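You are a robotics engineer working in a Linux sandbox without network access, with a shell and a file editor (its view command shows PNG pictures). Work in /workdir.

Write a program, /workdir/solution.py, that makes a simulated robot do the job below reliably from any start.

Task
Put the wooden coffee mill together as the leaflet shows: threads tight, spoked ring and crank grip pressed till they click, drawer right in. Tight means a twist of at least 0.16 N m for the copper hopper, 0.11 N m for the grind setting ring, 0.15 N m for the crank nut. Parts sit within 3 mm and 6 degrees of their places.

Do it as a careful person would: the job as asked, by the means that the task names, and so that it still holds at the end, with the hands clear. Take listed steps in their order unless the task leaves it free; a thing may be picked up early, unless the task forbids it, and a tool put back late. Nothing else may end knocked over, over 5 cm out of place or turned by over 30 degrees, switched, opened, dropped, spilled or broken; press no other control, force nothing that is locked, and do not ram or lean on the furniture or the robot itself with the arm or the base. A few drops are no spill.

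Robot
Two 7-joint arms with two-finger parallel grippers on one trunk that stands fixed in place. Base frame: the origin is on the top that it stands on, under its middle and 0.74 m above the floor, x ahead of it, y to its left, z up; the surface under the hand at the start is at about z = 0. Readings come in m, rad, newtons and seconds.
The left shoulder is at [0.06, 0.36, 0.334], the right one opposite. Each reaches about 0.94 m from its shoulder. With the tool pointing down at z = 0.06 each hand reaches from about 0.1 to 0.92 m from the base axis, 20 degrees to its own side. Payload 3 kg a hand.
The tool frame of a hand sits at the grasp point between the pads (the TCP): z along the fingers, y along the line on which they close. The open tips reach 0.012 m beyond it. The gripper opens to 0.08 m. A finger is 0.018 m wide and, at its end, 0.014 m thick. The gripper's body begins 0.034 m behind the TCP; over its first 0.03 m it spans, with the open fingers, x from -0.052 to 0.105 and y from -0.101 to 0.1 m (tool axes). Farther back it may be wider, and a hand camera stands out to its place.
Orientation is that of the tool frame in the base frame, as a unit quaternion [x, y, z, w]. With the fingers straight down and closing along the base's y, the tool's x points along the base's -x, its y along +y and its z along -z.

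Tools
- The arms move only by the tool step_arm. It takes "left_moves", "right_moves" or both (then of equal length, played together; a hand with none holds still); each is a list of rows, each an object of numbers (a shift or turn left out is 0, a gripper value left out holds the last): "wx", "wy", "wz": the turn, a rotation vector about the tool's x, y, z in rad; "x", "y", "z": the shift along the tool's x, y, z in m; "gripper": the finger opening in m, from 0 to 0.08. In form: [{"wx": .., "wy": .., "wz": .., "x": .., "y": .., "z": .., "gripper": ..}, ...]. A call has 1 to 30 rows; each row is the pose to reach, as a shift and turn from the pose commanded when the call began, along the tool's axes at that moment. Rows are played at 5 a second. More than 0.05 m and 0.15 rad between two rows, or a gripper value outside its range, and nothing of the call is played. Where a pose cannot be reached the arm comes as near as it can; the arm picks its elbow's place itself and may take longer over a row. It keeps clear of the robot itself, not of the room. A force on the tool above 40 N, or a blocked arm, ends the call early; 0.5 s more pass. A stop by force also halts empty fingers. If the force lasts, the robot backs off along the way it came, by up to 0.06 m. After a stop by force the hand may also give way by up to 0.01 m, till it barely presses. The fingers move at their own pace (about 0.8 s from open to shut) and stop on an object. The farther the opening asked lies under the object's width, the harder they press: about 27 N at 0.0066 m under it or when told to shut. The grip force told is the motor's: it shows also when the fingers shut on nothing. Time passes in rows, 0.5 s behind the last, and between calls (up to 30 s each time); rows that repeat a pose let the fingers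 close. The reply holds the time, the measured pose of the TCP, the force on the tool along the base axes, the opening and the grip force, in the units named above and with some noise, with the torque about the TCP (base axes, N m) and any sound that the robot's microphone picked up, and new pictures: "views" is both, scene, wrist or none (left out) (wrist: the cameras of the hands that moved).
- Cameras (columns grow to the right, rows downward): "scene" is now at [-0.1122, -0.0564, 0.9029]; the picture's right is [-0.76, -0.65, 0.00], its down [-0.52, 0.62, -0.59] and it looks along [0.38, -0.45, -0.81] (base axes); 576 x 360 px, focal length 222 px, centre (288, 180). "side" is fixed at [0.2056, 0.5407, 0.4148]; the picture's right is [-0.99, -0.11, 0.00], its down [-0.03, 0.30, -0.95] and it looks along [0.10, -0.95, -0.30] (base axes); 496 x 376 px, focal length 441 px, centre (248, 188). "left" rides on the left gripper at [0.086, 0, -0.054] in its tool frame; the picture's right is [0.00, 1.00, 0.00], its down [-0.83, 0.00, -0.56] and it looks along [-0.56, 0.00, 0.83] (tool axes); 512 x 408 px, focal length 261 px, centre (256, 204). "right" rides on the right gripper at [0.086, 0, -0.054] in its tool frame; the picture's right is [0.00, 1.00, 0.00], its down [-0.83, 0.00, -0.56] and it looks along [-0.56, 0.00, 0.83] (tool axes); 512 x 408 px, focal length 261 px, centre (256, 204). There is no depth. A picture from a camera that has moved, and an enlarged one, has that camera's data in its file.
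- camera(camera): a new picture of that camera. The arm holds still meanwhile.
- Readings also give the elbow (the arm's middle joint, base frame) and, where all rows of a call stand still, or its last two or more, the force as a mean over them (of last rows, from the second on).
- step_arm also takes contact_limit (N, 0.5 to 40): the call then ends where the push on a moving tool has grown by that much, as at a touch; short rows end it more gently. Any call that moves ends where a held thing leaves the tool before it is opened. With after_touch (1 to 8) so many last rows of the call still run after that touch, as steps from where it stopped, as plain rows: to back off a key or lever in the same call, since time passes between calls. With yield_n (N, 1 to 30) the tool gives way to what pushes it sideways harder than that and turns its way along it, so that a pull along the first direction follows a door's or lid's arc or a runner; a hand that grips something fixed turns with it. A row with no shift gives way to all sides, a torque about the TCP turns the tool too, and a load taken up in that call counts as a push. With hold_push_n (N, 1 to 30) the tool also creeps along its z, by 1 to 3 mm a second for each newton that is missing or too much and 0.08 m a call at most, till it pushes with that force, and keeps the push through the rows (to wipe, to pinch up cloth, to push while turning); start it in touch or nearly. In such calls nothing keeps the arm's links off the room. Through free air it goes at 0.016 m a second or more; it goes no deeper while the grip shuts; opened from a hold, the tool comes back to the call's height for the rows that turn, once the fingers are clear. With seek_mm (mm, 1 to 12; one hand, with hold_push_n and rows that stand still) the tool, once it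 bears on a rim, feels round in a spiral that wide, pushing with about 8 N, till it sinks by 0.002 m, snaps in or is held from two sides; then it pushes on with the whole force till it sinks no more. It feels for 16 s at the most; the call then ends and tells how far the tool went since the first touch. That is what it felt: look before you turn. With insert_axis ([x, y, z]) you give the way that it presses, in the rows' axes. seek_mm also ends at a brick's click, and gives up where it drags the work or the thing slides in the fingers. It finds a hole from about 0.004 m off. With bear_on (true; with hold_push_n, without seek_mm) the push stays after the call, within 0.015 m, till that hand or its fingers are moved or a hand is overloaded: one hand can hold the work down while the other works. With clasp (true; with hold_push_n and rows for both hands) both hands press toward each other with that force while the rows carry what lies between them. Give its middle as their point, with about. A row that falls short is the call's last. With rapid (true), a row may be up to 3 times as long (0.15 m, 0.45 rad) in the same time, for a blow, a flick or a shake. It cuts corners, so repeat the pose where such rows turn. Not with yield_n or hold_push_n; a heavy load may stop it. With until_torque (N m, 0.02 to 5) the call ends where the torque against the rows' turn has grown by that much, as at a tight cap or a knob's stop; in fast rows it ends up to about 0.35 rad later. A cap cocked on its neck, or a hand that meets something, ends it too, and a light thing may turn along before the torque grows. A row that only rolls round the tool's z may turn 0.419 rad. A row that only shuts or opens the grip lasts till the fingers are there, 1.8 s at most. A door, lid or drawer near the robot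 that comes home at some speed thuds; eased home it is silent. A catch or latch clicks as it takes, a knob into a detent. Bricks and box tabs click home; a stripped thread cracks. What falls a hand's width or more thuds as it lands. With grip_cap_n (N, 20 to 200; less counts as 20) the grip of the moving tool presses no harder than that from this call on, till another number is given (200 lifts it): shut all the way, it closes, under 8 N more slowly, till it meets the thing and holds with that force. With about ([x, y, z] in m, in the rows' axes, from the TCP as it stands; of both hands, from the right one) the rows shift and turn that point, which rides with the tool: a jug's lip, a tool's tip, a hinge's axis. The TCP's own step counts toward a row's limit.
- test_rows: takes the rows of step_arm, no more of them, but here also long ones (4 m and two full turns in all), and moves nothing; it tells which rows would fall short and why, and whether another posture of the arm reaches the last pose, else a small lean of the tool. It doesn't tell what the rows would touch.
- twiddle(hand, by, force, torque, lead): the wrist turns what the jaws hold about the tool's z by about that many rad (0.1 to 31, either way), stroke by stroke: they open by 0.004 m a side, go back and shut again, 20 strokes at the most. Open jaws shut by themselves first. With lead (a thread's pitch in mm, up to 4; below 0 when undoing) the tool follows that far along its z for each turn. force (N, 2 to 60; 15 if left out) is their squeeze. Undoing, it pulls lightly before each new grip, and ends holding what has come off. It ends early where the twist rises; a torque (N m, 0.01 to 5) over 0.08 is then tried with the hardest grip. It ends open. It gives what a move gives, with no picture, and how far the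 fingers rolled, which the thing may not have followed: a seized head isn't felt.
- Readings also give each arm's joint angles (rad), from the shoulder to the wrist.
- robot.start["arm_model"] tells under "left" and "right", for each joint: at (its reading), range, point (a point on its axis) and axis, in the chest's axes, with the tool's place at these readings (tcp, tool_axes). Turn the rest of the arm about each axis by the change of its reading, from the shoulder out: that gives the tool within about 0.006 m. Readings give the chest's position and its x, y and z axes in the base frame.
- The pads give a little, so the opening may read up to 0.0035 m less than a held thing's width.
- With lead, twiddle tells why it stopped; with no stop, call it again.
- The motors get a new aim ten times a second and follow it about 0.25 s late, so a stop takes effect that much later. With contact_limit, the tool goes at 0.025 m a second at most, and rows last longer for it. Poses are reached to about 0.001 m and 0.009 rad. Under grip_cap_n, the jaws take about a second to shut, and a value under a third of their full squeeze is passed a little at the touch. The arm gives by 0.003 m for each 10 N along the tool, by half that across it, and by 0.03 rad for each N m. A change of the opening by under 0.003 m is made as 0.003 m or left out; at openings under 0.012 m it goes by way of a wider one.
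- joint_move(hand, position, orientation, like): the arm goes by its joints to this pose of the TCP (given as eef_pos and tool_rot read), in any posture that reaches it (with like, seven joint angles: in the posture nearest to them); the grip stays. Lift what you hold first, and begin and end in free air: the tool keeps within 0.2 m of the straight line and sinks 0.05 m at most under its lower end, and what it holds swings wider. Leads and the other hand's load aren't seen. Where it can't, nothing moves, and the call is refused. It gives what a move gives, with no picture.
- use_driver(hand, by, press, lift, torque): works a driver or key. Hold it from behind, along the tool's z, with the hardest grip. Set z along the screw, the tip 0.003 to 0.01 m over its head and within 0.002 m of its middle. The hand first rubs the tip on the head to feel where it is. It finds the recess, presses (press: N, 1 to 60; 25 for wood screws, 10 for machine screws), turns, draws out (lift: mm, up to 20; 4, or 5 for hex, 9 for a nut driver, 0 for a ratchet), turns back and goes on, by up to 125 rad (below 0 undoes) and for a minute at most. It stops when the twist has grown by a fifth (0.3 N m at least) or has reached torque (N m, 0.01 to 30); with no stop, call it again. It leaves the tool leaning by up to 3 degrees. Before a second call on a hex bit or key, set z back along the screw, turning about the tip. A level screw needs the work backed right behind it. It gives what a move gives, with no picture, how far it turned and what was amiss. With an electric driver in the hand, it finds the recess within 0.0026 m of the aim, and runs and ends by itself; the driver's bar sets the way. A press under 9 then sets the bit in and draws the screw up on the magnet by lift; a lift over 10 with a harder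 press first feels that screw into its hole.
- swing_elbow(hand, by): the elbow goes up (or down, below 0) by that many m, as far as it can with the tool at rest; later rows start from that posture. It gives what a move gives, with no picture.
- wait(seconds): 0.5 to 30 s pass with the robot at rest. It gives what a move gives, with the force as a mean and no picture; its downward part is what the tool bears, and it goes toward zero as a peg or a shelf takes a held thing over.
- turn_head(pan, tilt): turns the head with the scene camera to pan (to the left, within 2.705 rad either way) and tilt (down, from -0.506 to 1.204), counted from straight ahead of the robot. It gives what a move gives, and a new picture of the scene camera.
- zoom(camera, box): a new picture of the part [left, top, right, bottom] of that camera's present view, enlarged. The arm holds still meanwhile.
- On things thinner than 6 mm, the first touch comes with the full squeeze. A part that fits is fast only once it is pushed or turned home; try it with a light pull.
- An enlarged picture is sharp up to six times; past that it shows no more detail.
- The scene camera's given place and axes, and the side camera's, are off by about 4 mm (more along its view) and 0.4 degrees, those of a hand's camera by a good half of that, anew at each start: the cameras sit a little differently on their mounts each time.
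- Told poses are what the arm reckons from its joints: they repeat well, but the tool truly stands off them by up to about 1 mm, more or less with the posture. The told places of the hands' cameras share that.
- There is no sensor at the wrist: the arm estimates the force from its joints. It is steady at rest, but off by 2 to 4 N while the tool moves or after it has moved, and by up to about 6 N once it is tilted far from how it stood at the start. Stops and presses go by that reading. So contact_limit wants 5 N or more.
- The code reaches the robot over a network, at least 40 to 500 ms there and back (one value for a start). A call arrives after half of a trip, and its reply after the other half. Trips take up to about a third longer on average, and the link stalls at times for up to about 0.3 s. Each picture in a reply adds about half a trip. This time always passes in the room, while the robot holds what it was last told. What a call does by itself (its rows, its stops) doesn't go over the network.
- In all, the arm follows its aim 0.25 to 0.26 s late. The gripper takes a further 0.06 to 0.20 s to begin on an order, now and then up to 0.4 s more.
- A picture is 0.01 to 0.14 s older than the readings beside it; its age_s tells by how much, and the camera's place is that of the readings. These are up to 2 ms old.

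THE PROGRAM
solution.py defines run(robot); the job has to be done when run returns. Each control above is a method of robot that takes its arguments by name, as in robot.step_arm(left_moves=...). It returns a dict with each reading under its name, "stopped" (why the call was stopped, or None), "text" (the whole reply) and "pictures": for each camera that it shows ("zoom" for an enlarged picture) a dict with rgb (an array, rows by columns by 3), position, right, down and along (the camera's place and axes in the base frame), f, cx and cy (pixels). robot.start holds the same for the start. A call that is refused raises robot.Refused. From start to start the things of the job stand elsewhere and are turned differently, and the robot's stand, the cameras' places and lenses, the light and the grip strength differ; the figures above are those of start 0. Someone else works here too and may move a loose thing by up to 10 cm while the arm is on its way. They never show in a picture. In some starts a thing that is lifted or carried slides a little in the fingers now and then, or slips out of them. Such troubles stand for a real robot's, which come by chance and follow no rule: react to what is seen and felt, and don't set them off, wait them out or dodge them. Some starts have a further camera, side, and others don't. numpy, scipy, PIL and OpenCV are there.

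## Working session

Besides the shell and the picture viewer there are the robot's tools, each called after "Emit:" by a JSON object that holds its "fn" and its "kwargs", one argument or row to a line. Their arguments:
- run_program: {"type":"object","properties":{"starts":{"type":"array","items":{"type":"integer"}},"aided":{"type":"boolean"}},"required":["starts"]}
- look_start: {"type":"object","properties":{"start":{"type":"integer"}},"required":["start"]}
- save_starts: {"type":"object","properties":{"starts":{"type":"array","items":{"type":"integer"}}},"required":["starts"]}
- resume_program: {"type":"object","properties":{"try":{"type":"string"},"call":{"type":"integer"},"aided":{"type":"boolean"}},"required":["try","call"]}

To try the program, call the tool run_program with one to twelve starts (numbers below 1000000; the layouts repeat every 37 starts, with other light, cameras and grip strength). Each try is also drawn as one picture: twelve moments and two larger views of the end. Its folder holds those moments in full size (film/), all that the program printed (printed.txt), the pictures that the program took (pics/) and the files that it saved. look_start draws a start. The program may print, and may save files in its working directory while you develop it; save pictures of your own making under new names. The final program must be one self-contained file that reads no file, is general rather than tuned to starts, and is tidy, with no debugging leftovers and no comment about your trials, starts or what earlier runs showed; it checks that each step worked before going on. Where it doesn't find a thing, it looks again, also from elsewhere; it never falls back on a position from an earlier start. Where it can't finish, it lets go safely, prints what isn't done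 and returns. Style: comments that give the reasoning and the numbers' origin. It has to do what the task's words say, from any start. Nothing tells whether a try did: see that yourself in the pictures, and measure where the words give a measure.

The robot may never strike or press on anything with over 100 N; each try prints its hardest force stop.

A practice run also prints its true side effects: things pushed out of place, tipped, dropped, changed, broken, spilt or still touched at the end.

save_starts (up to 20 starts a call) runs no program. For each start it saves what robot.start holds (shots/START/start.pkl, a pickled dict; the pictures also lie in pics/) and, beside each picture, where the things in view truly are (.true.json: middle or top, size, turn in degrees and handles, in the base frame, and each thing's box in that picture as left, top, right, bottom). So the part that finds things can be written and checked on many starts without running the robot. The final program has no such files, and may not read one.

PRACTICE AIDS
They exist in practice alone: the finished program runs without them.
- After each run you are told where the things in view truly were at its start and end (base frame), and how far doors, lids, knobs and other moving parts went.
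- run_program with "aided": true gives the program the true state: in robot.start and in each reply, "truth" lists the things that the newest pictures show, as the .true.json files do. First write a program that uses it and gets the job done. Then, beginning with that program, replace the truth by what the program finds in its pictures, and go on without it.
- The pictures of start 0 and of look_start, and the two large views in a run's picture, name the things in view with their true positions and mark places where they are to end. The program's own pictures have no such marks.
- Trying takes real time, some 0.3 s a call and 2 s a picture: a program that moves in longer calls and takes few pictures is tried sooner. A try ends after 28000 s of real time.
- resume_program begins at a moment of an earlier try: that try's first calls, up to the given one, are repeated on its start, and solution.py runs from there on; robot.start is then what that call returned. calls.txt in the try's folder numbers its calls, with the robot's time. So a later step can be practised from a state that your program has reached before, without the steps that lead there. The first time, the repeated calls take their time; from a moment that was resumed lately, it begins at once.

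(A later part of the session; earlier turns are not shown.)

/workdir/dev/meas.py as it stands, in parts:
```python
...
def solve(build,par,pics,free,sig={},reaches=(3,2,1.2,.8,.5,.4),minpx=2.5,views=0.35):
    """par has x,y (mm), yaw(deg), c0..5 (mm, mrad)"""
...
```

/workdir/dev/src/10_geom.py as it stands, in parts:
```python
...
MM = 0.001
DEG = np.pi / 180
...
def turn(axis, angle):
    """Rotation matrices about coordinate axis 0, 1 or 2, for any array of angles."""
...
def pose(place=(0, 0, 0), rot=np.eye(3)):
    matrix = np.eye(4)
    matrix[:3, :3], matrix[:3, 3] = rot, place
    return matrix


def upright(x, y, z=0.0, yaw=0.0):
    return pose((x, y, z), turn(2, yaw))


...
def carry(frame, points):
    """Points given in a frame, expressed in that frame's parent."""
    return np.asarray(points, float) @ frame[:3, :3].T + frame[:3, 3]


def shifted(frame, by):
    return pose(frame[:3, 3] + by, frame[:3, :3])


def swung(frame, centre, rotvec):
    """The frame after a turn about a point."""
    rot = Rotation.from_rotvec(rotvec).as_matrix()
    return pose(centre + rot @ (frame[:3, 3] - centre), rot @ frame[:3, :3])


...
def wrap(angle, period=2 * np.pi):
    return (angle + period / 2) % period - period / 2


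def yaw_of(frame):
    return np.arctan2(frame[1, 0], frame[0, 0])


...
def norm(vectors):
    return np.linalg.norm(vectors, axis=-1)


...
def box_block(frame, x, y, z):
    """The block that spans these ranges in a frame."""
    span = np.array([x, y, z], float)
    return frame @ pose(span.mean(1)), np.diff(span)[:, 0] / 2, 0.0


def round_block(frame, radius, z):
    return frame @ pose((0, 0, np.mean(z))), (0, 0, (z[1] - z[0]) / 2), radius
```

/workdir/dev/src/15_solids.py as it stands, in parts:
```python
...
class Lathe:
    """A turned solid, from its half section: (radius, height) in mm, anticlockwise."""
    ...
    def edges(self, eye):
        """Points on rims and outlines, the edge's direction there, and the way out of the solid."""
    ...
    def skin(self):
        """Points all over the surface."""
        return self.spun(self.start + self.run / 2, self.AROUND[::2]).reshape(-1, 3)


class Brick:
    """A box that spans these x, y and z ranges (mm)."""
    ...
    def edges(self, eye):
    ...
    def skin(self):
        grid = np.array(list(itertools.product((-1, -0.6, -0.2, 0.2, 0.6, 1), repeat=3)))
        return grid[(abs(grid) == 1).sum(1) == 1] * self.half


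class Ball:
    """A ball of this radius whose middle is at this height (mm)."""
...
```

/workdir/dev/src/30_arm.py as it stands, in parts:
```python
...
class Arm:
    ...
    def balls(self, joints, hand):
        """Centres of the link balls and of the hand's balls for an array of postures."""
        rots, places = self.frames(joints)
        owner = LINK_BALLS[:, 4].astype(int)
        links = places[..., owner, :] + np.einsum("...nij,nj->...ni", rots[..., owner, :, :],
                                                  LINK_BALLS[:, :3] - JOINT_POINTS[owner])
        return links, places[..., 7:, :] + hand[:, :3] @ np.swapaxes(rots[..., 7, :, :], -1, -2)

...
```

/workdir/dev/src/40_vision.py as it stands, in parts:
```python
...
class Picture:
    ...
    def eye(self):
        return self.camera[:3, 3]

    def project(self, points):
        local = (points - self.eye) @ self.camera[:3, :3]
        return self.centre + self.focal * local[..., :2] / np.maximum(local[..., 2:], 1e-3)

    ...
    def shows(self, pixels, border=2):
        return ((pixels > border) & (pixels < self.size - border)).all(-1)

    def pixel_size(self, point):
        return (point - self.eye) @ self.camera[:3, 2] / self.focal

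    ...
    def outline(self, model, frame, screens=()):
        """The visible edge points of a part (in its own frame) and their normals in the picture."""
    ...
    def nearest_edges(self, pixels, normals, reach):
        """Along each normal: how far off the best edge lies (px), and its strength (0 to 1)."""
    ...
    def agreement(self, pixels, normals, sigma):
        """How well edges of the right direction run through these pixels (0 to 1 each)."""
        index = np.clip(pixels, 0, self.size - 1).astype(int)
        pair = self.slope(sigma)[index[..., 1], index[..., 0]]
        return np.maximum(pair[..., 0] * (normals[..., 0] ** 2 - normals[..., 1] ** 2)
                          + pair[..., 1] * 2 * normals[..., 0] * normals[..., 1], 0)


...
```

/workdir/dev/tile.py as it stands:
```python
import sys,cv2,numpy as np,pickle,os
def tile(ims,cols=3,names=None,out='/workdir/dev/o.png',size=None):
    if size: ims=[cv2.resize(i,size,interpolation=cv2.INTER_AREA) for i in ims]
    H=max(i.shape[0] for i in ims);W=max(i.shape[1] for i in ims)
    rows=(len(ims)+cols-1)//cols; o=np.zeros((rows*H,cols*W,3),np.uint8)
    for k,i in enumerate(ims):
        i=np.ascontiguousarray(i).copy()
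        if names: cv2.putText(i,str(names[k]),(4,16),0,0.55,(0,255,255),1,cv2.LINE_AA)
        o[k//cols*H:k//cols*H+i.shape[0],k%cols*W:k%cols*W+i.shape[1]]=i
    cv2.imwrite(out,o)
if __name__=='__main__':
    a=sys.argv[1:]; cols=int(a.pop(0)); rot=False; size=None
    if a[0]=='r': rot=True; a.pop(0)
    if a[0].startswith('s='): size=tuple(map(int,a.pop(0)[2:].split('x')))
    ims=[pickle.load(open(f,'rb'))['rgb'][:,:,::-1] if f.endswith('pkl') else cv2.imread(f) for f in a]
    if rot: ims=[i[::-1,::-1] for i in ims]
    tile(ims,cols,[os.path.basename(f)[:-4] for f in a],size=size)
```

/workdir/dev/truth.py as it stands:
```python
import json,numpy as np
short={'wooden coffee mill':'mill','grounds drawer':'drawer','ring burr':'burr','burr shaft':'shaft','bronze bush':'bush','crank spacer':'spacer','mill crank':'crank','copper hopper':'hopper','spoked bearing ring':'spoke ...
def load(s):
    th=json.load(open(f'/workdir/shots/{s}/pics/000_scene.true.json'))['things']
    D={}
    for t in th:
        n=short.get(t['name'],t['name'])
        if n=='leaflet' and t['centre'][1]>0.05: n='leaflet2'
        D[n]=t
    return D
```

View /workdir/dev/o.png

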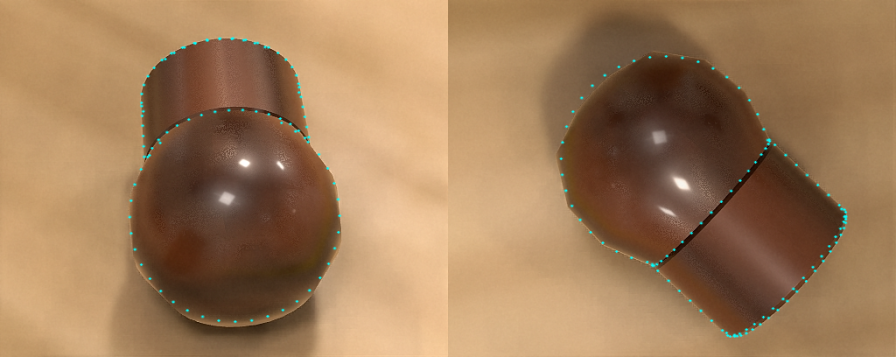

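View /workdir/dev/leaf.png

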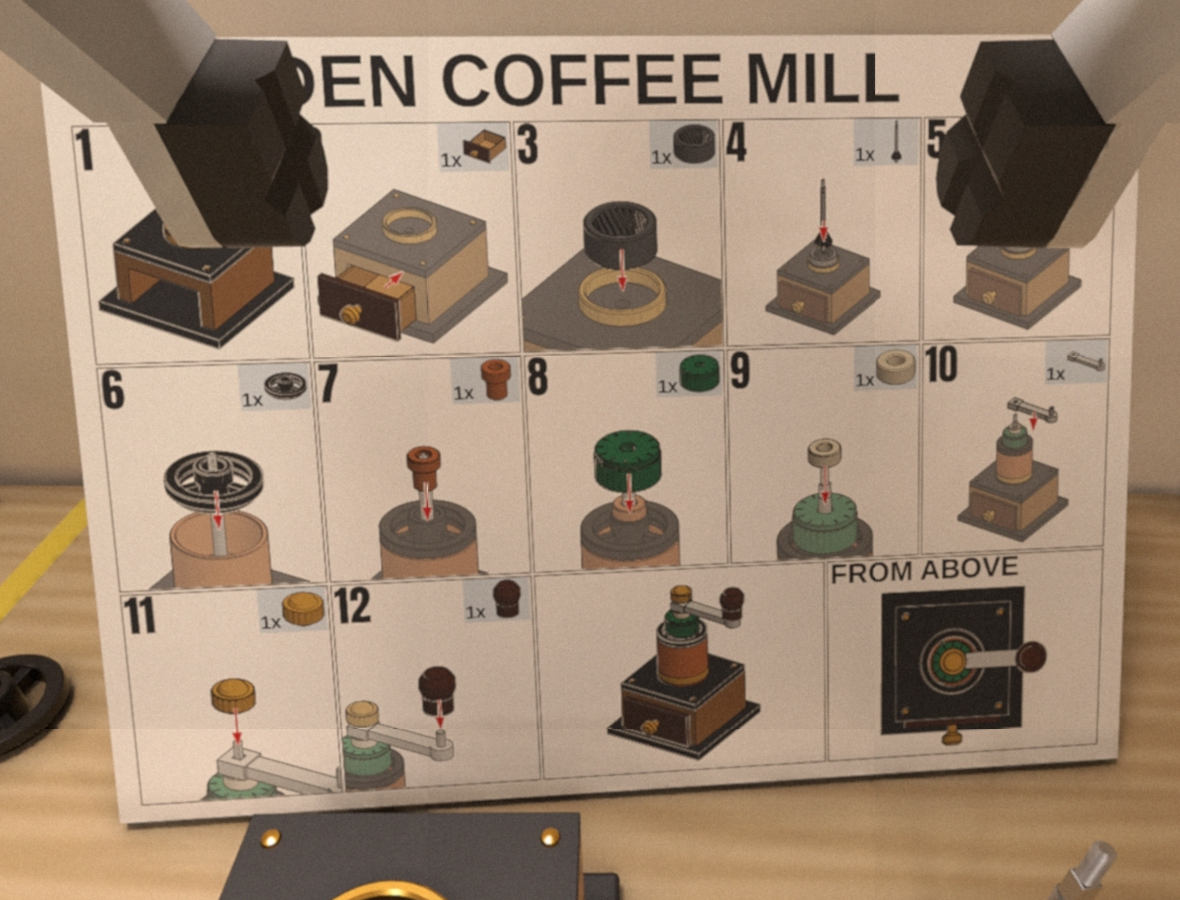

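```bash
cd /workdir
python3 - <<'EOF'
import sys; sys.path.insert(0,'dev')
from truth import *
import numpy as np
D2=np.pi/180
def rect(t,grow=0):
    c=np.array(t['centre'][:2]);h=np.array(t['size'][:2])/2;a=t['yaw']*D2
    R=np.array([[np.cos(a),-np.sin(a)],[np.sin(a),np.cos(a)]])
    g=np.stack(np.meshgrid(np.linspace(-1,1,15),np.linspace(-1,1,15)),-1).reshape(-1,2)
    if abs(h[0]-h[1])<.003 and t['size'][0]<.1: g=g[np.hypot(*g.T)<=1]
    return c+(g*h)@R.T
for s in range(37):
    T=load(s);m=T['mill'];a=m['yaw']*D2;R=np.array([[np.cos(a),-np.sin(a)],[np.sin(a),np.cos(a)]])
    o=[]
    for n,t in T.items():
        if n not in short.values() or n in('mill','shaft'): continue
        p=(rect(t)-m['centre'][:2])@R
        k=(abs(p[:,0])<.055)&(p[:,1]<-.05)&(p[:,1]>-.18)
        if k.any(): o.append(f"{n}({-p[k,1].max()*1e3:.0f},{abs(p[k,0]).min()*1e3:.0f})")
    b=(np.array([.06,-.36])-m['centre'][:2])@R
    print(s,m['centre'][:2],m['yaw'],'base',b.round(2),'n',sum(n in short.values() for n in T),o)
EOF
```

```text
0 [0.427, -0.314] -98.0 base [ 0.1  -0.36] n 14 ['spacer(148,0)', 'hopper(127,44)']
1 [0.411, -0.108] -89.0 base [ 0.25 -0.36] n 14 ['crank(141,0)', 'hopper(121,32)']
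2 [0.427, -0.321] -94.0 base [ 0.06 -0.36] n 14 []
3 [0.423, -0.133] -91.0 base [ 0.23 -0.36] n 14 ['hopper(177,5)', 'setting(106,14)']
4 [0.415, -0.118] -92.0 base [ 0.25 -0.35] n 14 ['bush(97,51)']
5 [0.43, -0.422] -81.0 base [-0.12 -0.36] n 14 []
6 [0.41, -0.17] -90.0 base [ 0.19 -0.35] n 14 ['burr(106,0)']
7 [0.377, -0.12] -100.0 base [ 0.29 -0.27] n 14 ['crank(120,16)']
8 [0.419, -0.117] -86.0 base [ 0.22 -0.38] n 13 ['nut(161,0)']
9 [0.42, -0.13] -94.0 base [ 0.25 -0.34] n 14 ['nut(139,11)']
10 [0.41, -0.17] -90.0 base [ 0.19 -0.35] n 14 ['bush(79,34)', 'setting(118,47)']
11 [0.429, -0.322] -91.0 base [ 0.04 -0.37] n 14 ['burr(166,12)', 'setting(93,14)']
12 [0.428, -0.217] -93.0 base [ 0.16 -0.36] n 14 ['spacer(153,18)', 'setting(166,41)']
13 [0.427, -0.416] -87.0 base [-0.08 -0.36] n 12 []
14 [0.425, -0.133] -84.0 base [ 0.19 -0.39] n 14 ['spacer(112,26)']
15 [0.429, -0.128] -84.0 base [ 0.19 -0.39] n 14 ['hopper(94,12)']
16 [0.436, -0.118] -93.0 base [ 0.26 -0.36] n 14 ['setting(156,1)']
17 [0.391, -0.212] -92.0 base [ 0.16 -0.33] n 14 []
18 [0.443, -0.216] -88.0 base [ 0.13 -0.39] n 14 ['burr(175,49)', 'nut(111,50)']
19 [0.4, -0.125] -90.0 base [ 0.23 -0.34] n 14 ['burr(167,0)', 'setting(99,0)']
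20 [0.403, -0.216] -5.0 base [-0.33 -0.17] n 14 ['holder(119,1)']
21 [0.391, -0.104] -88.0 base [ 0.24 -0.34] n 14 ['bush(173,7)']
22 [0.433, -0.108] -176.0 base [0.39 0.23] n 14 ['hopper(106,0)']
23 [0.421, -0.184] -95.0 base [ 0.21 -0.34] n 14 ['burr(153,1)']
24 [0.408, -0.133] -89.0 base [ 0.22 -0.35] n 14 []
25 [0.401, -0.1] -81.0 base [ 0.2  -0.38] n 14 ['crank(95,0)']
26 [0.355, -0.112] -20.0 base [-0.19 -0.33] n 14 ['bush(150,11)', 'holder(133,23)']
27 [0.42, -0.131] -90.0 base [ 0.23 -0.36] n 14 ['drawer(160,12)', 'crank(111,1)']
28 [0.389, -0.117] -92.0 base [ 0.25 -0.32] n 14 ['burr(127,52)', 'setting(107,0)']
29 [0.427, -0.321] -70.0 base [-0.09 -0.36] n 14 ['bush(146,0)']
30 [0.416, -0.101] 1.0 base [-0.36 -0.25] n 13 ['holder(99,0)']
31 [0.407, -0.128] -90.0 base [ 0.23 -0.35] n 14 ['crank(106,0)']
32 [0.41, -0.22] -90.0 base [ 0.14 -0.35] n 14 ['burr(149,13)', 'spacer(94,13)']
33 [0.416, -0.233] -89.0 base [ 0.12 -0.36] n 14 ['drawer(155,2)']
34 [0.41, -0.12] -90.0 base [ 0.24 -0.35] n 14 ['bush(91,0)']
35 [0.419, -0.165] -79.0 base [ 0.12 -0.39] n 14 ['spacer(112,33)', 'crank(112,18)']
36 [0.362, -0.13] 173.0 base [0.27 0.27] n 14 ['setting(96,33)', 'nut(165,36)']
```

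View /workdir/dev/lay0.png

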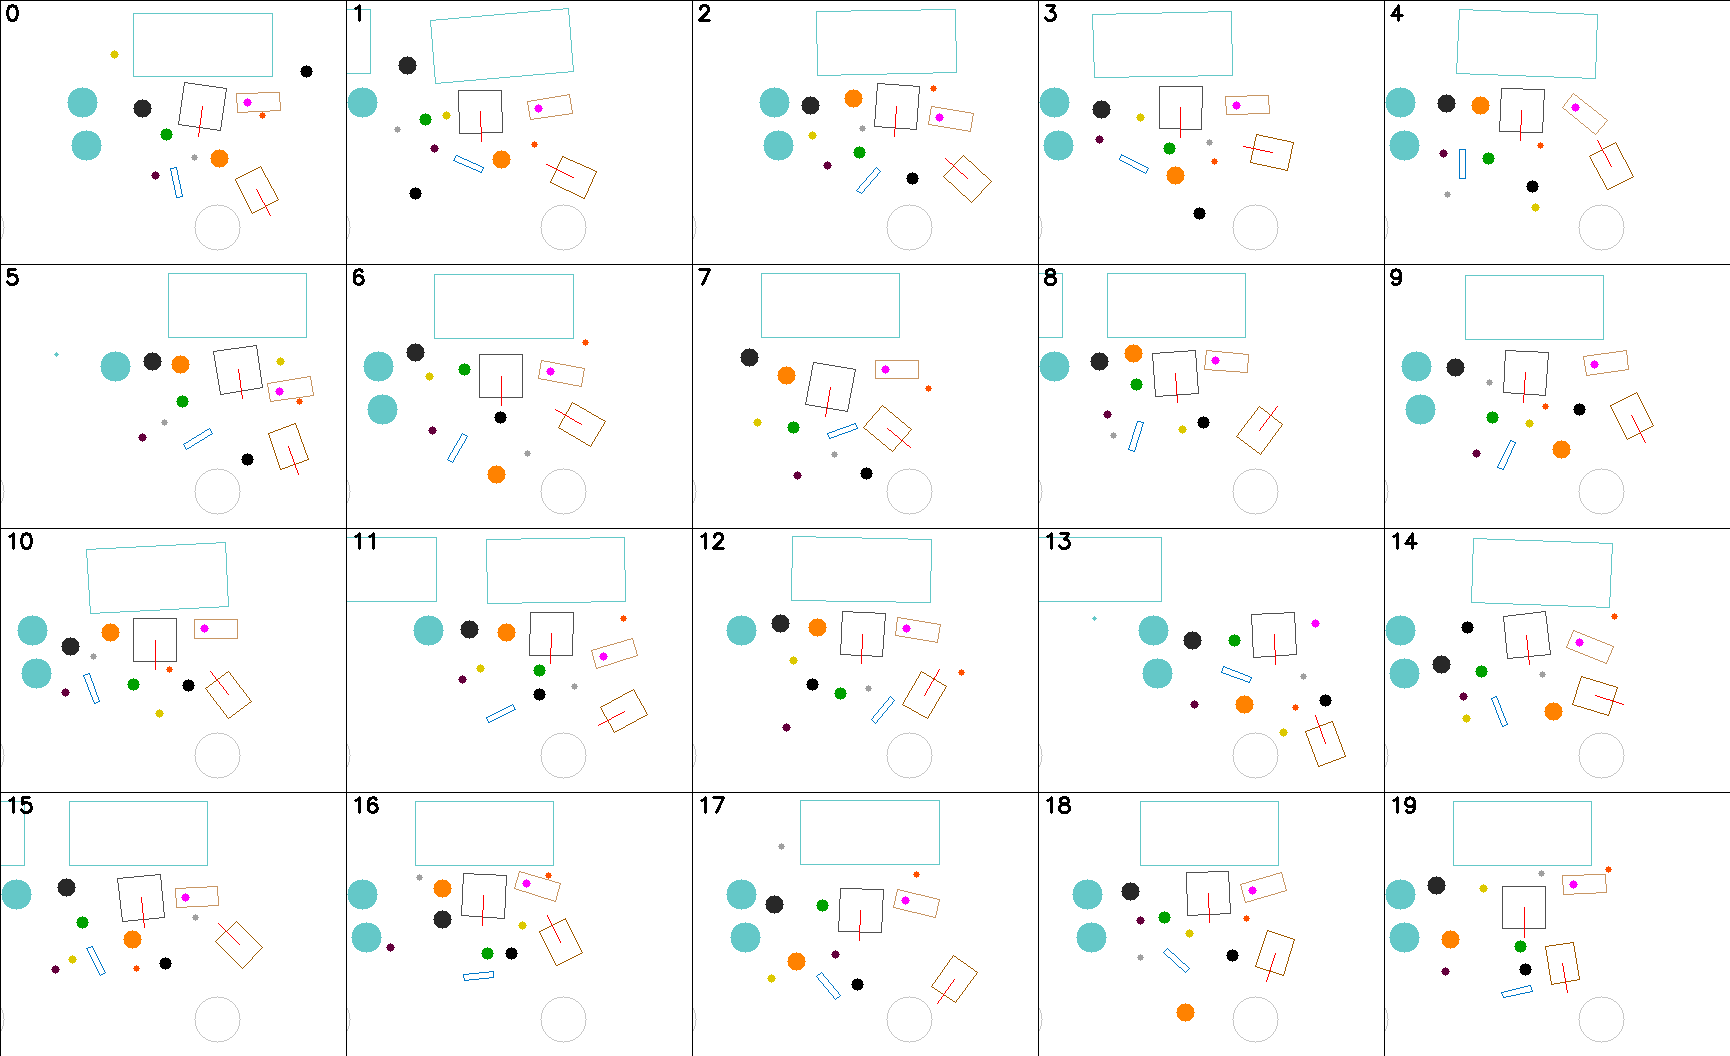

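```bash
cd /workdir; cat > dev/src/20_parts.py <<'EOF'


class Model:
    """The shape of a part. Its origin is under its middle as it stands upright."""

    def __init__(self, name, solids, bulk=None, round_=True):
        self.name, self.solids, self.round = name, solids, round_
        self.skin = np.vstack([carry(solid.frame, solid.skin()) for solid in solids])
        self.low, self.high = self.skin.min(0), self.skin.max(0)
        self.middle, self.size = (self.low + self.high) / 2, norm(self.high - self.low)
        self.radius, self.height = norm(self.skin[:, :2]).max(), self.high[2]
        if round_:
            self.size = np.hypot(2 * self.radius, self.height)
        # As an obstacle it is a few blocks, as a load a few balls.
        self.bulk = bulk or [round_block(np.eye(4), self.radius, (0, self.height))]
        cells = np.unique(np.round(self.skin / 0.025), axis=0, return_inverse=True)[1].ravel()
        groups = [self.skin[cells == k] for k in range(cells.max() + 1)]
        self.balls = np.array([[*g.mean(0), norm(g - g.mean(0)).max() + MM] for g in groups])

    def blocks(self, frame):
        return [(frame @ middle, half, radius) for middle, half, radius in self.bulk]


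def box(x, y, z):
    return box_block(np.eye(4), *np.array([x, y, z]) * MM)


def drum(radius, z, x=0):
    return round_block(pose((x * MM, 0, 0)), radius * MM, np.array(z) * MM)


def tube(inner, outer, low, high, chamfer=0.7):
    c = chamfer
    return [(inner + c, low), (outer - c, low), (outer, low + c), (outer, high - c),
            (outer - c, high), (inner + c, high), (inner, high - c), (inner, low + c)]


def lid(inner, outer, high, chamfer=0.7):
    """The chamfered top of a section, from the outside in."""
    return tube(inner, outer, 0, high, chamfer)[3:7]


def pin(radius, low, high, chamfer=0.7):
    return [(radius, low), (radius, high - chamfer), (radius - chamfer, high), (0, high)]


# Colours as the cameras show them beside a table of TABLE_COLOUR.
TABLE_COLOUR = (200, 160, 108)
BLACK, GREY, STEEL, CREAM = (58, 50, 46), (88, 76, 66), (172, 148, 122), (205, 182, 148)
WALNUT, ROSEWOOD, BEECH = (120, 74, 38), (88, 52, 36), (170, 118, 64)
COPPER, BRASS, GREEN = (186, 92, 40), (196, 136, 44), (40, 112, 56)

# All sizes in mm, measured by laying these shapes on enlarged pictures of the parts.
# The mill opens to its -y. The drawer's knob is at its -y, the crank's hub is its origin.
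MILL = Model("mill body", [
    Brick((-64.8, 64.8), (-64.8, 64.8), (0, 9.5), BLACK), Brick((-52, 52), (-52, 52), (63.5, 70), GREY),
    Brick((-52, -38.2), (-52, 52), (9.5, 63.5), WALNUT), Brick((38.2, 52), (-52, 52), (9.5, 63.5), WALNUT),
    Brick((-38.2, 38.2), (-52, 52), (51, 63.5), WALNUT), Brick((-38.2, 38.2), (40, 52), (9.5, 51), WALNUT),
    Lathe([(21.4, 70), (25.6, 70)] + lid(21.4, 25.6, 80, 1), colour=BRASS),
    Lathe([(0, 70), (4.5, 70), (0, 70.05)], colour=BLACK)]
    + [Lathe([(0, 70), (3.3, 70), (2.3, 71.4), (0, 72)], pose((x, y, 0)), BRASS)
       for x, y in itertools.product((-0.0433, 0.0433), repeat=2)],
    [box((-65, 65), (-65, 65), (0, 10)), box((-52, 52), (-52, 52), (0, 70)), drum(25.6, (0, 80))], False)
DRAWER = Model("drawer", [
    Brick((-37, 37), (-32, 56.5), (0, 4), BEECH), Brick((-37, -33.3), (-32, 56.5), (0, 34.7), BEECH),
    Brick((33.3, 37), (-32, 56.5), (0, 34.7), BEECH), Brick((-37, 37), (52.8, 56.5), (0, 34.7), BEECH),
    Brick((-37, 37), (-32, -28.3), (0, 34.7), BEECH), Brick((-44, 44), (-37.7, -32), (0, 44), ROSEWOOD),
    Lathe([(0, 0), (4, 0), (4, 8.2), (9, 11.8), (9, 15.5), (5, 18.9), (0, 19.5)],
          pose((0, -0.0377, 0.019), turn(0, np.pi / 2)), BRASS)],
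    [box((-37, 37), (-32, 57), (0, 35)), box((-44, 44), (-38, -32), (0, 44)),
     box((-9, 9), (-57, -38), (10, 28))], False)
BURR = Model("ring burr", [Lathe(tube(15, 21, 0, 20, 1), colour=GREY)])
SHAFT = Model("burr shaft", [
    Lathe([(0, 0), (3.3, 0), (4, 0.7), (4, 14), (13.8, 14), (13.8, 17.7), (6.6, 33.8), (0, 33.8)], colour=GREY),
    Lathe([(0, 33.8), (4, 33.8), (4, 103.5), (0, 103.5)], colour=STEEL),
    Brick((-2.65, 2.65), (-2.65, 2.65), (103.5, 112.5), STEEL),
    Lathe([(0, 112.5)] + pin(2.45, 112.5, 125, 0.9), colour=STEEL)],
    [drum(14, (0, 34)), drum(4, (0, 125))], False)
HOLDER = Model("shaft holder", [      # its origin is under the hole for the shaft
    Brick((-30, 100), (-28, 28), (0, 16.2), BEECH),
    Lathe([(0, 16.2)] + pin(3.7, 16.2, 28, 0.3), pose((0.07, 0, 0)), BEECH)],
    [box((-30, 100), (-28, 28), (0, 16)), drum(4, (0, 28), 70)], False)
HOPPER = Model("copper hopper", [
    Lathe([(26, 0), (29.6, 0)] + lid(26, 29.6, 55) + [(26, 29), (18, 21.5), (18, 20.5), (26, 20.5)],
          colour=COPPER)])
SPOKED = Model("spoked ring", [
    Lathe([(22.1, 0), (25.6, 0), (25.6, 5), (28.9, 5), (29.6, 5.7)] + lid(22.1, 29.6, 12), colour=BLACK),
    Lathe(tube(7.3, 11.6, 3, 20), colour=BLACK)], [drum(29.6, (0, 12)), drum(11.6, (0, 20))])
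BUSH = Model("bronze bush", [
    Lathe([(4.3, 0), (6.3, 0), (6.9, 0.6), (6.9, 15.2), (9.3, 15.2), (10, 15.9)] + lid(4.3, 10, 23),
          colour=COPPER)])
SETTING = Model("grind setting ring", [
    Lathe([(12, 0), (19.9, 0), (19.9, 15.5), (18.9, 16.2), (19.4, 16.8)] + lid(4.4, 19.4, 20)
          + [(4.4, 16), (12, 16)], colour=GREEN)])
SPACER = Model("crank spacer", [Lathe(tube(4.4, 10, 0, 9), colour=CREAM)])
CRANK_LENGTH = 0.072
CRANK = Model("crank", [
    Brick((-9, -3.25), (-9, 9), (0, 10), STEEL), Brick((3.25, 9), (-9, 9), (0, 10), STEEL),
    Brick((-3.25, 3.25), (-9, -3.25), (0, 10), STEEL), Brick((-3.25, 3.25), (3.25, 9), (0, 10), STEEL),
    Brick((9, 66), (-6.7, 6.7), (1.2, 8.7), STEEL),
    Lathe([(0, 0), (9, 0), (9, 10)] + pin(3.5, 10, 23), pose((CRANK_LENGTH, 0, 0)), STEEL)],
    [box((-9, 81), (-9, 9), (0, 10)), drum(3.5, (0, 23), 72)], False)
NUT = Model("crank nut", [
    Lathe([(2.5, 0), (6.1, 0), (6.1, 4), (12.2, 4), (12.2, 13.5), (11.5, 14), (8.6, 14), (7.8, 15.6),
           (6.4, 16.9), (4.6, 17.8), (2.4, 18.3), (0, 18.5), (0, 12), (2.5, 12)], colour=BRASS)])
GRIP = Model("crank grip", [
    Lathe([(3.9, 0), (11.3, 0), (12, 0.7), (12, 15.2), (0, 15.2), (0, 13), (3.9, 13)], colour=ROSEWOOD),
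    Ball(14.4, 23.5, ROSEWOOD)])


class Thing:
    """A part, and where it is believed to be (None: not known)."""

    def __init__(self, model, frame=None):
        self.model, self.frame = model, frame

    @property
    def middle(self):
        return carry(self.frame, self.model.middle)

    def __str__(self):
        return self.model.name
EOF
cat >> dev/src/40_vision.py <<'EOF'


def nudged(frame, axes, change):
    """The frame after a small shift and turn (six numbers) along and about the given axes."""
    rot = axes[:3, :3]
    return shifted(swung(frame, axes[:3, 3], rot @ change[3:]), rot @ change[:3])


def adjust(sightings, place, spread, reaches):
    """Finds the numbers that lay the outlines best on the pictures' edges.

    sightings: (picture, model) pairs. place(numbers): the pose for each of them. spread: how
    far from zero each number is expected (0: it is fixed). reaches: how far an edge is
    looked for in each round. Gives the numbers, how well each is known, and the share of
    the outlines that found an edge."""
    spread = np.asarray(spread, float)
    free, numbers = np.flatnonzero(spread), np.zeros(len(spread))
    for reach in reaches:
        outlines = [picture.outline(model, frame)
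                    for (picture, model), frame in zip(sightings, place(numbers))]
        used = [k for k, (own, _) in enumerate(outlines) if len(own)]
        if not used:
            return numbers, spread, 0.0
        for _ in range(3):
            frames = place(numbers)
            moved = [place(numbers + 1e-5 * np.eye(len(spread))[k]) for k in free]
            rows, gaps, weights, close = [], [], [], []
            for k in used:
                picture, (own, normals) = sightings[k][0], outlines[k]
                pixels = picture.project(carry(frames[k], own))
                grain = picture.pixel_size(carry(frames[k], own.mean(0)))
                span = max(reach / grain, 2.5)
                gap, strength = picture.nearest_edges(pixels, normals, span)
                rows.append(np.array([((picture.project(carry(other[k], own)) - pixels) * normals).sum(1)
                                      for other in moved]).T * 1e5)
                gaps.append(gap)
                # Neighbouring points share their errors, so one counts as good to a quarter
                # of a millimetre or one pixel only.
                weights.append(strength / (1 + (gap / (0.4 * span)) ** 2) ** 2
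                               / max(0.25 * MM / grain, 1) ** 2)
                close.append(strength * (abs(gap) < max(0.35 * MM / grain, 1.2)))
            rows, gaps, weights = np.vstack(rows), np.concatenate(gaps), np.concatenate(weights)
            normal = rows.T @ (rows * weights[:, None]) + np.diag(spread[free] ** -2)
            numbers[free] += np.linalg.solve(normal, rows.T @ (weights * gaps)
                                             - numbers[free] / spread[free] ** 2)
    known = np.zeros(len(spread))
    known[free] = np.sqrt(np.diag(np.linalg.inv(normal)))
    return numbers, known, float(np.concatenate(close).mean())


def best_shift(picture, items, axes, reach, step):
    """Tries shifts on a grid in the plane of two axes; gives the best one and its score."""
    ticks = np.arange(-int(reach / step), int(reach / step) + 1) * step
    shifts = np.array(list(itertools.product(ticks, repeat=len(axes)))) @ axes
    outlines = [picture.outline(model, frame) for model, frame in items]
    points = np.vstack([carry(frame, own) for (_, frame), (own, _) in zip(items, outlines)])
    if len(points) < 8:
        return np.zeros(3), 0.0
    every = slice(None, None, 1 + len(points) // 250)
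    normals = np.vstack([normals for _, normals in outlines])[every]
    pixels = picture.project(points[every] + shifts[:, None])
    sigma = 0.45 * step / picture.pixel_size(points.mean(0))
    scores = (picture.agreement(pixels, normals, sigma) * picture.shows(pixels)).mean(1)
    return shifts[scores.argmax()], scores.max()


def fit(pictures, items, axes, spread, reach=2 * MM):
    """Moves (model, pose) items as one till they fit the pictures.

    Gives the change as a pose to put before theirs, and the share of edges found."""
    sightings = [(picture, model) for picture in pictures for model, _ in items]

    def place(numbers):
        change = nudged(np.eye(4), axes, numbers)
        return [change @ frame for _ in pictures for _, frame in items]

    numbers, _, share = adjust(sightings, place, spread, reach * np.array([1, 0.5, 0.25]))
    return nudged(np.eye(4), axes, numbers), share
EOF
cat > dev/lib.py <<'EOF'
import os
os.environ['OMP_NUM_THREADS']='1'
import pickle,glob,sys,json
sys.path.insert(0,'/workdir/dev')
from tile import tile
for f in sorted(glob.glob('/workdir/dev/src/*.py')): exec(compile(open(f).read(),f,'exec'))
np.set_printoptions(precision=3,suppress=True,linewidth=170)
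def campose(p):
    R=np.c_[p['right'],p['down'],p['along']];u,_,v=np.linalg.svd(R);return pose(p['position'],u@v)
def draw(P,items,scale=1,rot=True):
    im=cv2.resize(P.rgb[:,:,::-1],None,fx=scale,fy=scale,interpolation=cv2.INTER_CUBIC)
    for model,frame in items:
        own,n=P.outline(model,frame);uv=P.project(carry(frame,own))
        for u in uv: cv2.circle(im,(int((u[0]*scale-.5)*16),int((u[1]*scale-.5)*16)),13,(255,255,0),-1,cv2.LINE_AA,4)
    return im[::-1,::-1] if rot else im
MODELS=dict(mill=MILL,drawer=DRAWER,burr=BURR,shaft=SHAFT,holder=HOLDER,hopper=HOPPER,spoked=SPOKED,bush=BUSH,setting=SETTING,spacer=SPACER,crank=CRANK,nut=NUT,grip=GRIP)
def true_frame(n,t):
    m=MODELS[n];f=upright(*t['centre'],t['yaw']*DEG)
    return f@pose(-m.middle*np.array([not m.round,not m.round,1]))
EOF
cat > dev/t3.py <<'EOF'
exec(open('dev/lib.py').read())
fix=np.array([2.2,-1,.2,-5,-1.2,-4.2])*1e-3
ims=[]
for n,m in MODELS.items():
    if n in('grip',): continue
    for k in range(3):
        try: p=pickle.load(open(f'runs/008_start19/{n}_{k}.pkl','rb'))
        except: continue
        P=Picture(p,campose(p)@nudged(np.eye(4),np.eye(4),fix));f0=true_frame(n,p['truth'][n]);f=shifted(f0,np.array([3,-4,0])*MM)
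        t0=time.time();sh,sc=best_shift(P,[(m,f)],np.eye(3)[:2],.01,.001);f=shifted(f,sh);t1=time.time()
        ch,q=fit([P],[(m,f)],pose(f[:3,3]),[.003,.003,.001,0,0,0 if m.round else .05],1.5*MM);f=ch@f
        print(n,k,((f-f0)[:3,3]*1e3).round(2),'yaw %.2f sc %.2f q %.2f  t %.2f %.2f'%(wrap(yaw_of(f)-yaw_of(f0))/DEG,sc,q,t1-t0,time.time()-t1))
        if k==1: ims.append(draw(P,[(m,f)]))
tile(ims,4,size=(400,319))
EOF
python3 dev/t3.py
```

```text
mill 0 [-0.43 -2.49 -0.55] yaw 0.33 sc 0.82 q 0.88  t 0.11 0.18
mill 1 [-0.54 -1.58  0.18] yaw 0.33 sc 0.79 q 0.92  t 0.12 0.19
mill 2 [-0.37 -1.67  0.24] yaw 0.32 sc 0.82 q 0.90  t 0.10 0.16
drawer 0 [-2.19 -0.62 -0.03] yaw 0.17 sc 0.73 q 0.81  t 0.08 0.12
drawer 1 [ 0.02 -0.9  -1.41] yaw -0.02 sc 0.65 q 0.74  t 0.08 0.09
drawer 2 [-0.77 -0.66 -0.16] yaw -0.08 sc 0.72 q 0.84  t 0.09 0.10
burr 0 [-0.07 -1.36  0.8 ] yaw 0.00 sc 0.76 q 0.96  t 0.06 0.05
burr 1 [-0.31 -1.34  0.55] yaw 0.00 sc 0.80 q 0.94  t 0.09 0.06
burr 2 [-0.99 -1.81  0.98] yaw 0.00 sc 0.82 q 0.96  t 0.08 0.05
shaft 0 [-0.54 -1.1   0.19] yaw -1.13 sc 0.51 q 0.78  t 0.08 0.07
shaft 1 [-0.43  0.33  1.25] yaw -0.64 sc 0.56 q 0.84  t 0.08 0.06
shaft 2 [-0.34  0.36  0.47] yaw -1.29 sc 0.65 q 0.90  t 0.08 0.06
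holder 0 [-0.74 -1.38 -1.01] yaw -0.08 sc 0.72 q 0.84  t 0.07 0.05
holder 1 [-1.   -1.25 -0.41] yaw -0.06 sc 0.73 q 0.93  t 0.07 0.04
holder 2 [-1.21 -0.38  0.31] yaw 0.04 sc 0.81 q 0.96  t 0.06 0.03
hopper 0 [-0.47 -1.31 -1.23] yaw 0.00 sc 0.79 q 0.98  t 0.05 0.04
hopper 1 [-0.35 -1.77  0.  ] yaw 0.00 sc 0.80 q 0.91  t 0.06 0.05
hopper 2 [-0.99 -1.27  0.87] yaw 0.00 sc 0.84 q 0.89  t 0.07 0.05
spoked 0 [ 0.91 -1.07  0.67] yaw 0.00 sc 0.76 q 0.94  t 0.06 0.06
spoked 1 [-0.19 -1.06  0.96] yaw 0.00 sc 0.76 q 0.90  t 0.07 0.06
spoked 2 [ 0.2  -0.61  0.95] yaw 0.00 sc 0.87 q 0.98  t 0.07 0.08
bush 0 [-0.99 -0.53  0.63] yaw 0.00 sc 0.78 q 0.96  t 0.07 0.05
bush 1 [-0.96 -1.19  0.79] yaw 0.00 sc 0.87 q 0.95  t 0.08 0.06
bush 2 [ 0.56 -0.41  0.96] yaw 0.00 sc 0.84 q 0.97  t 0.08 0.06
setting 0 [-0.09 -1.42  0.79] yaw 0.00 sc 0.77 q 0.97  t 0.09 0.05
setting 1 [-0.2  -1.85 -0.05] yaw 0.00 sc 0.82 q 0.91  t 0.07 0.05
setting 2 [ 0.16 -2.44  1.28] yaw 0.00 sc 0.95 q 0.99  t 0.08 0.05
spacer 0 [0.38 1.47 1.25] yaw 0.00 sc 0.79 q 0.96  t 0.08 0.04
spacer 1 [-0.57 -0.59  1.37] yaw 0.00 sc 0.72 q 0.87  t 0.09 0.06
spacer 2 [-0.6  -1.21  1.6 ] yaw 0.00 sc 0.93 q 0.94  t 0.08 0.05
crank 0 [-0.18 -1.22 -0.28] yaw -0.53 sc 0.62 q 0.90  t 0.08 0.07
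crank 1 [-1.1   0.88  0.24] yaw -0.62 sc 0.53 q 0.87  t 0.07 0.08
crank 2 [-0.26 -0.98  0.35] yaw -0.75 sc 0.66 q 0.89  t 0.08 0.09
nut 0 [-0.45  0.89  2.35] yaw 0.00 sc 0.80 q 0.95  t 0.07 0.06
nut 1 [-0.   -0.63  2.32] yaw 0.00 sc 0.63 q 0.78  t 0.08 0.06
nut 2 [-0.25 -1.45  1.18] yaw 0.00 sc 0.74 q 0.75  t 0.06 0.05
```

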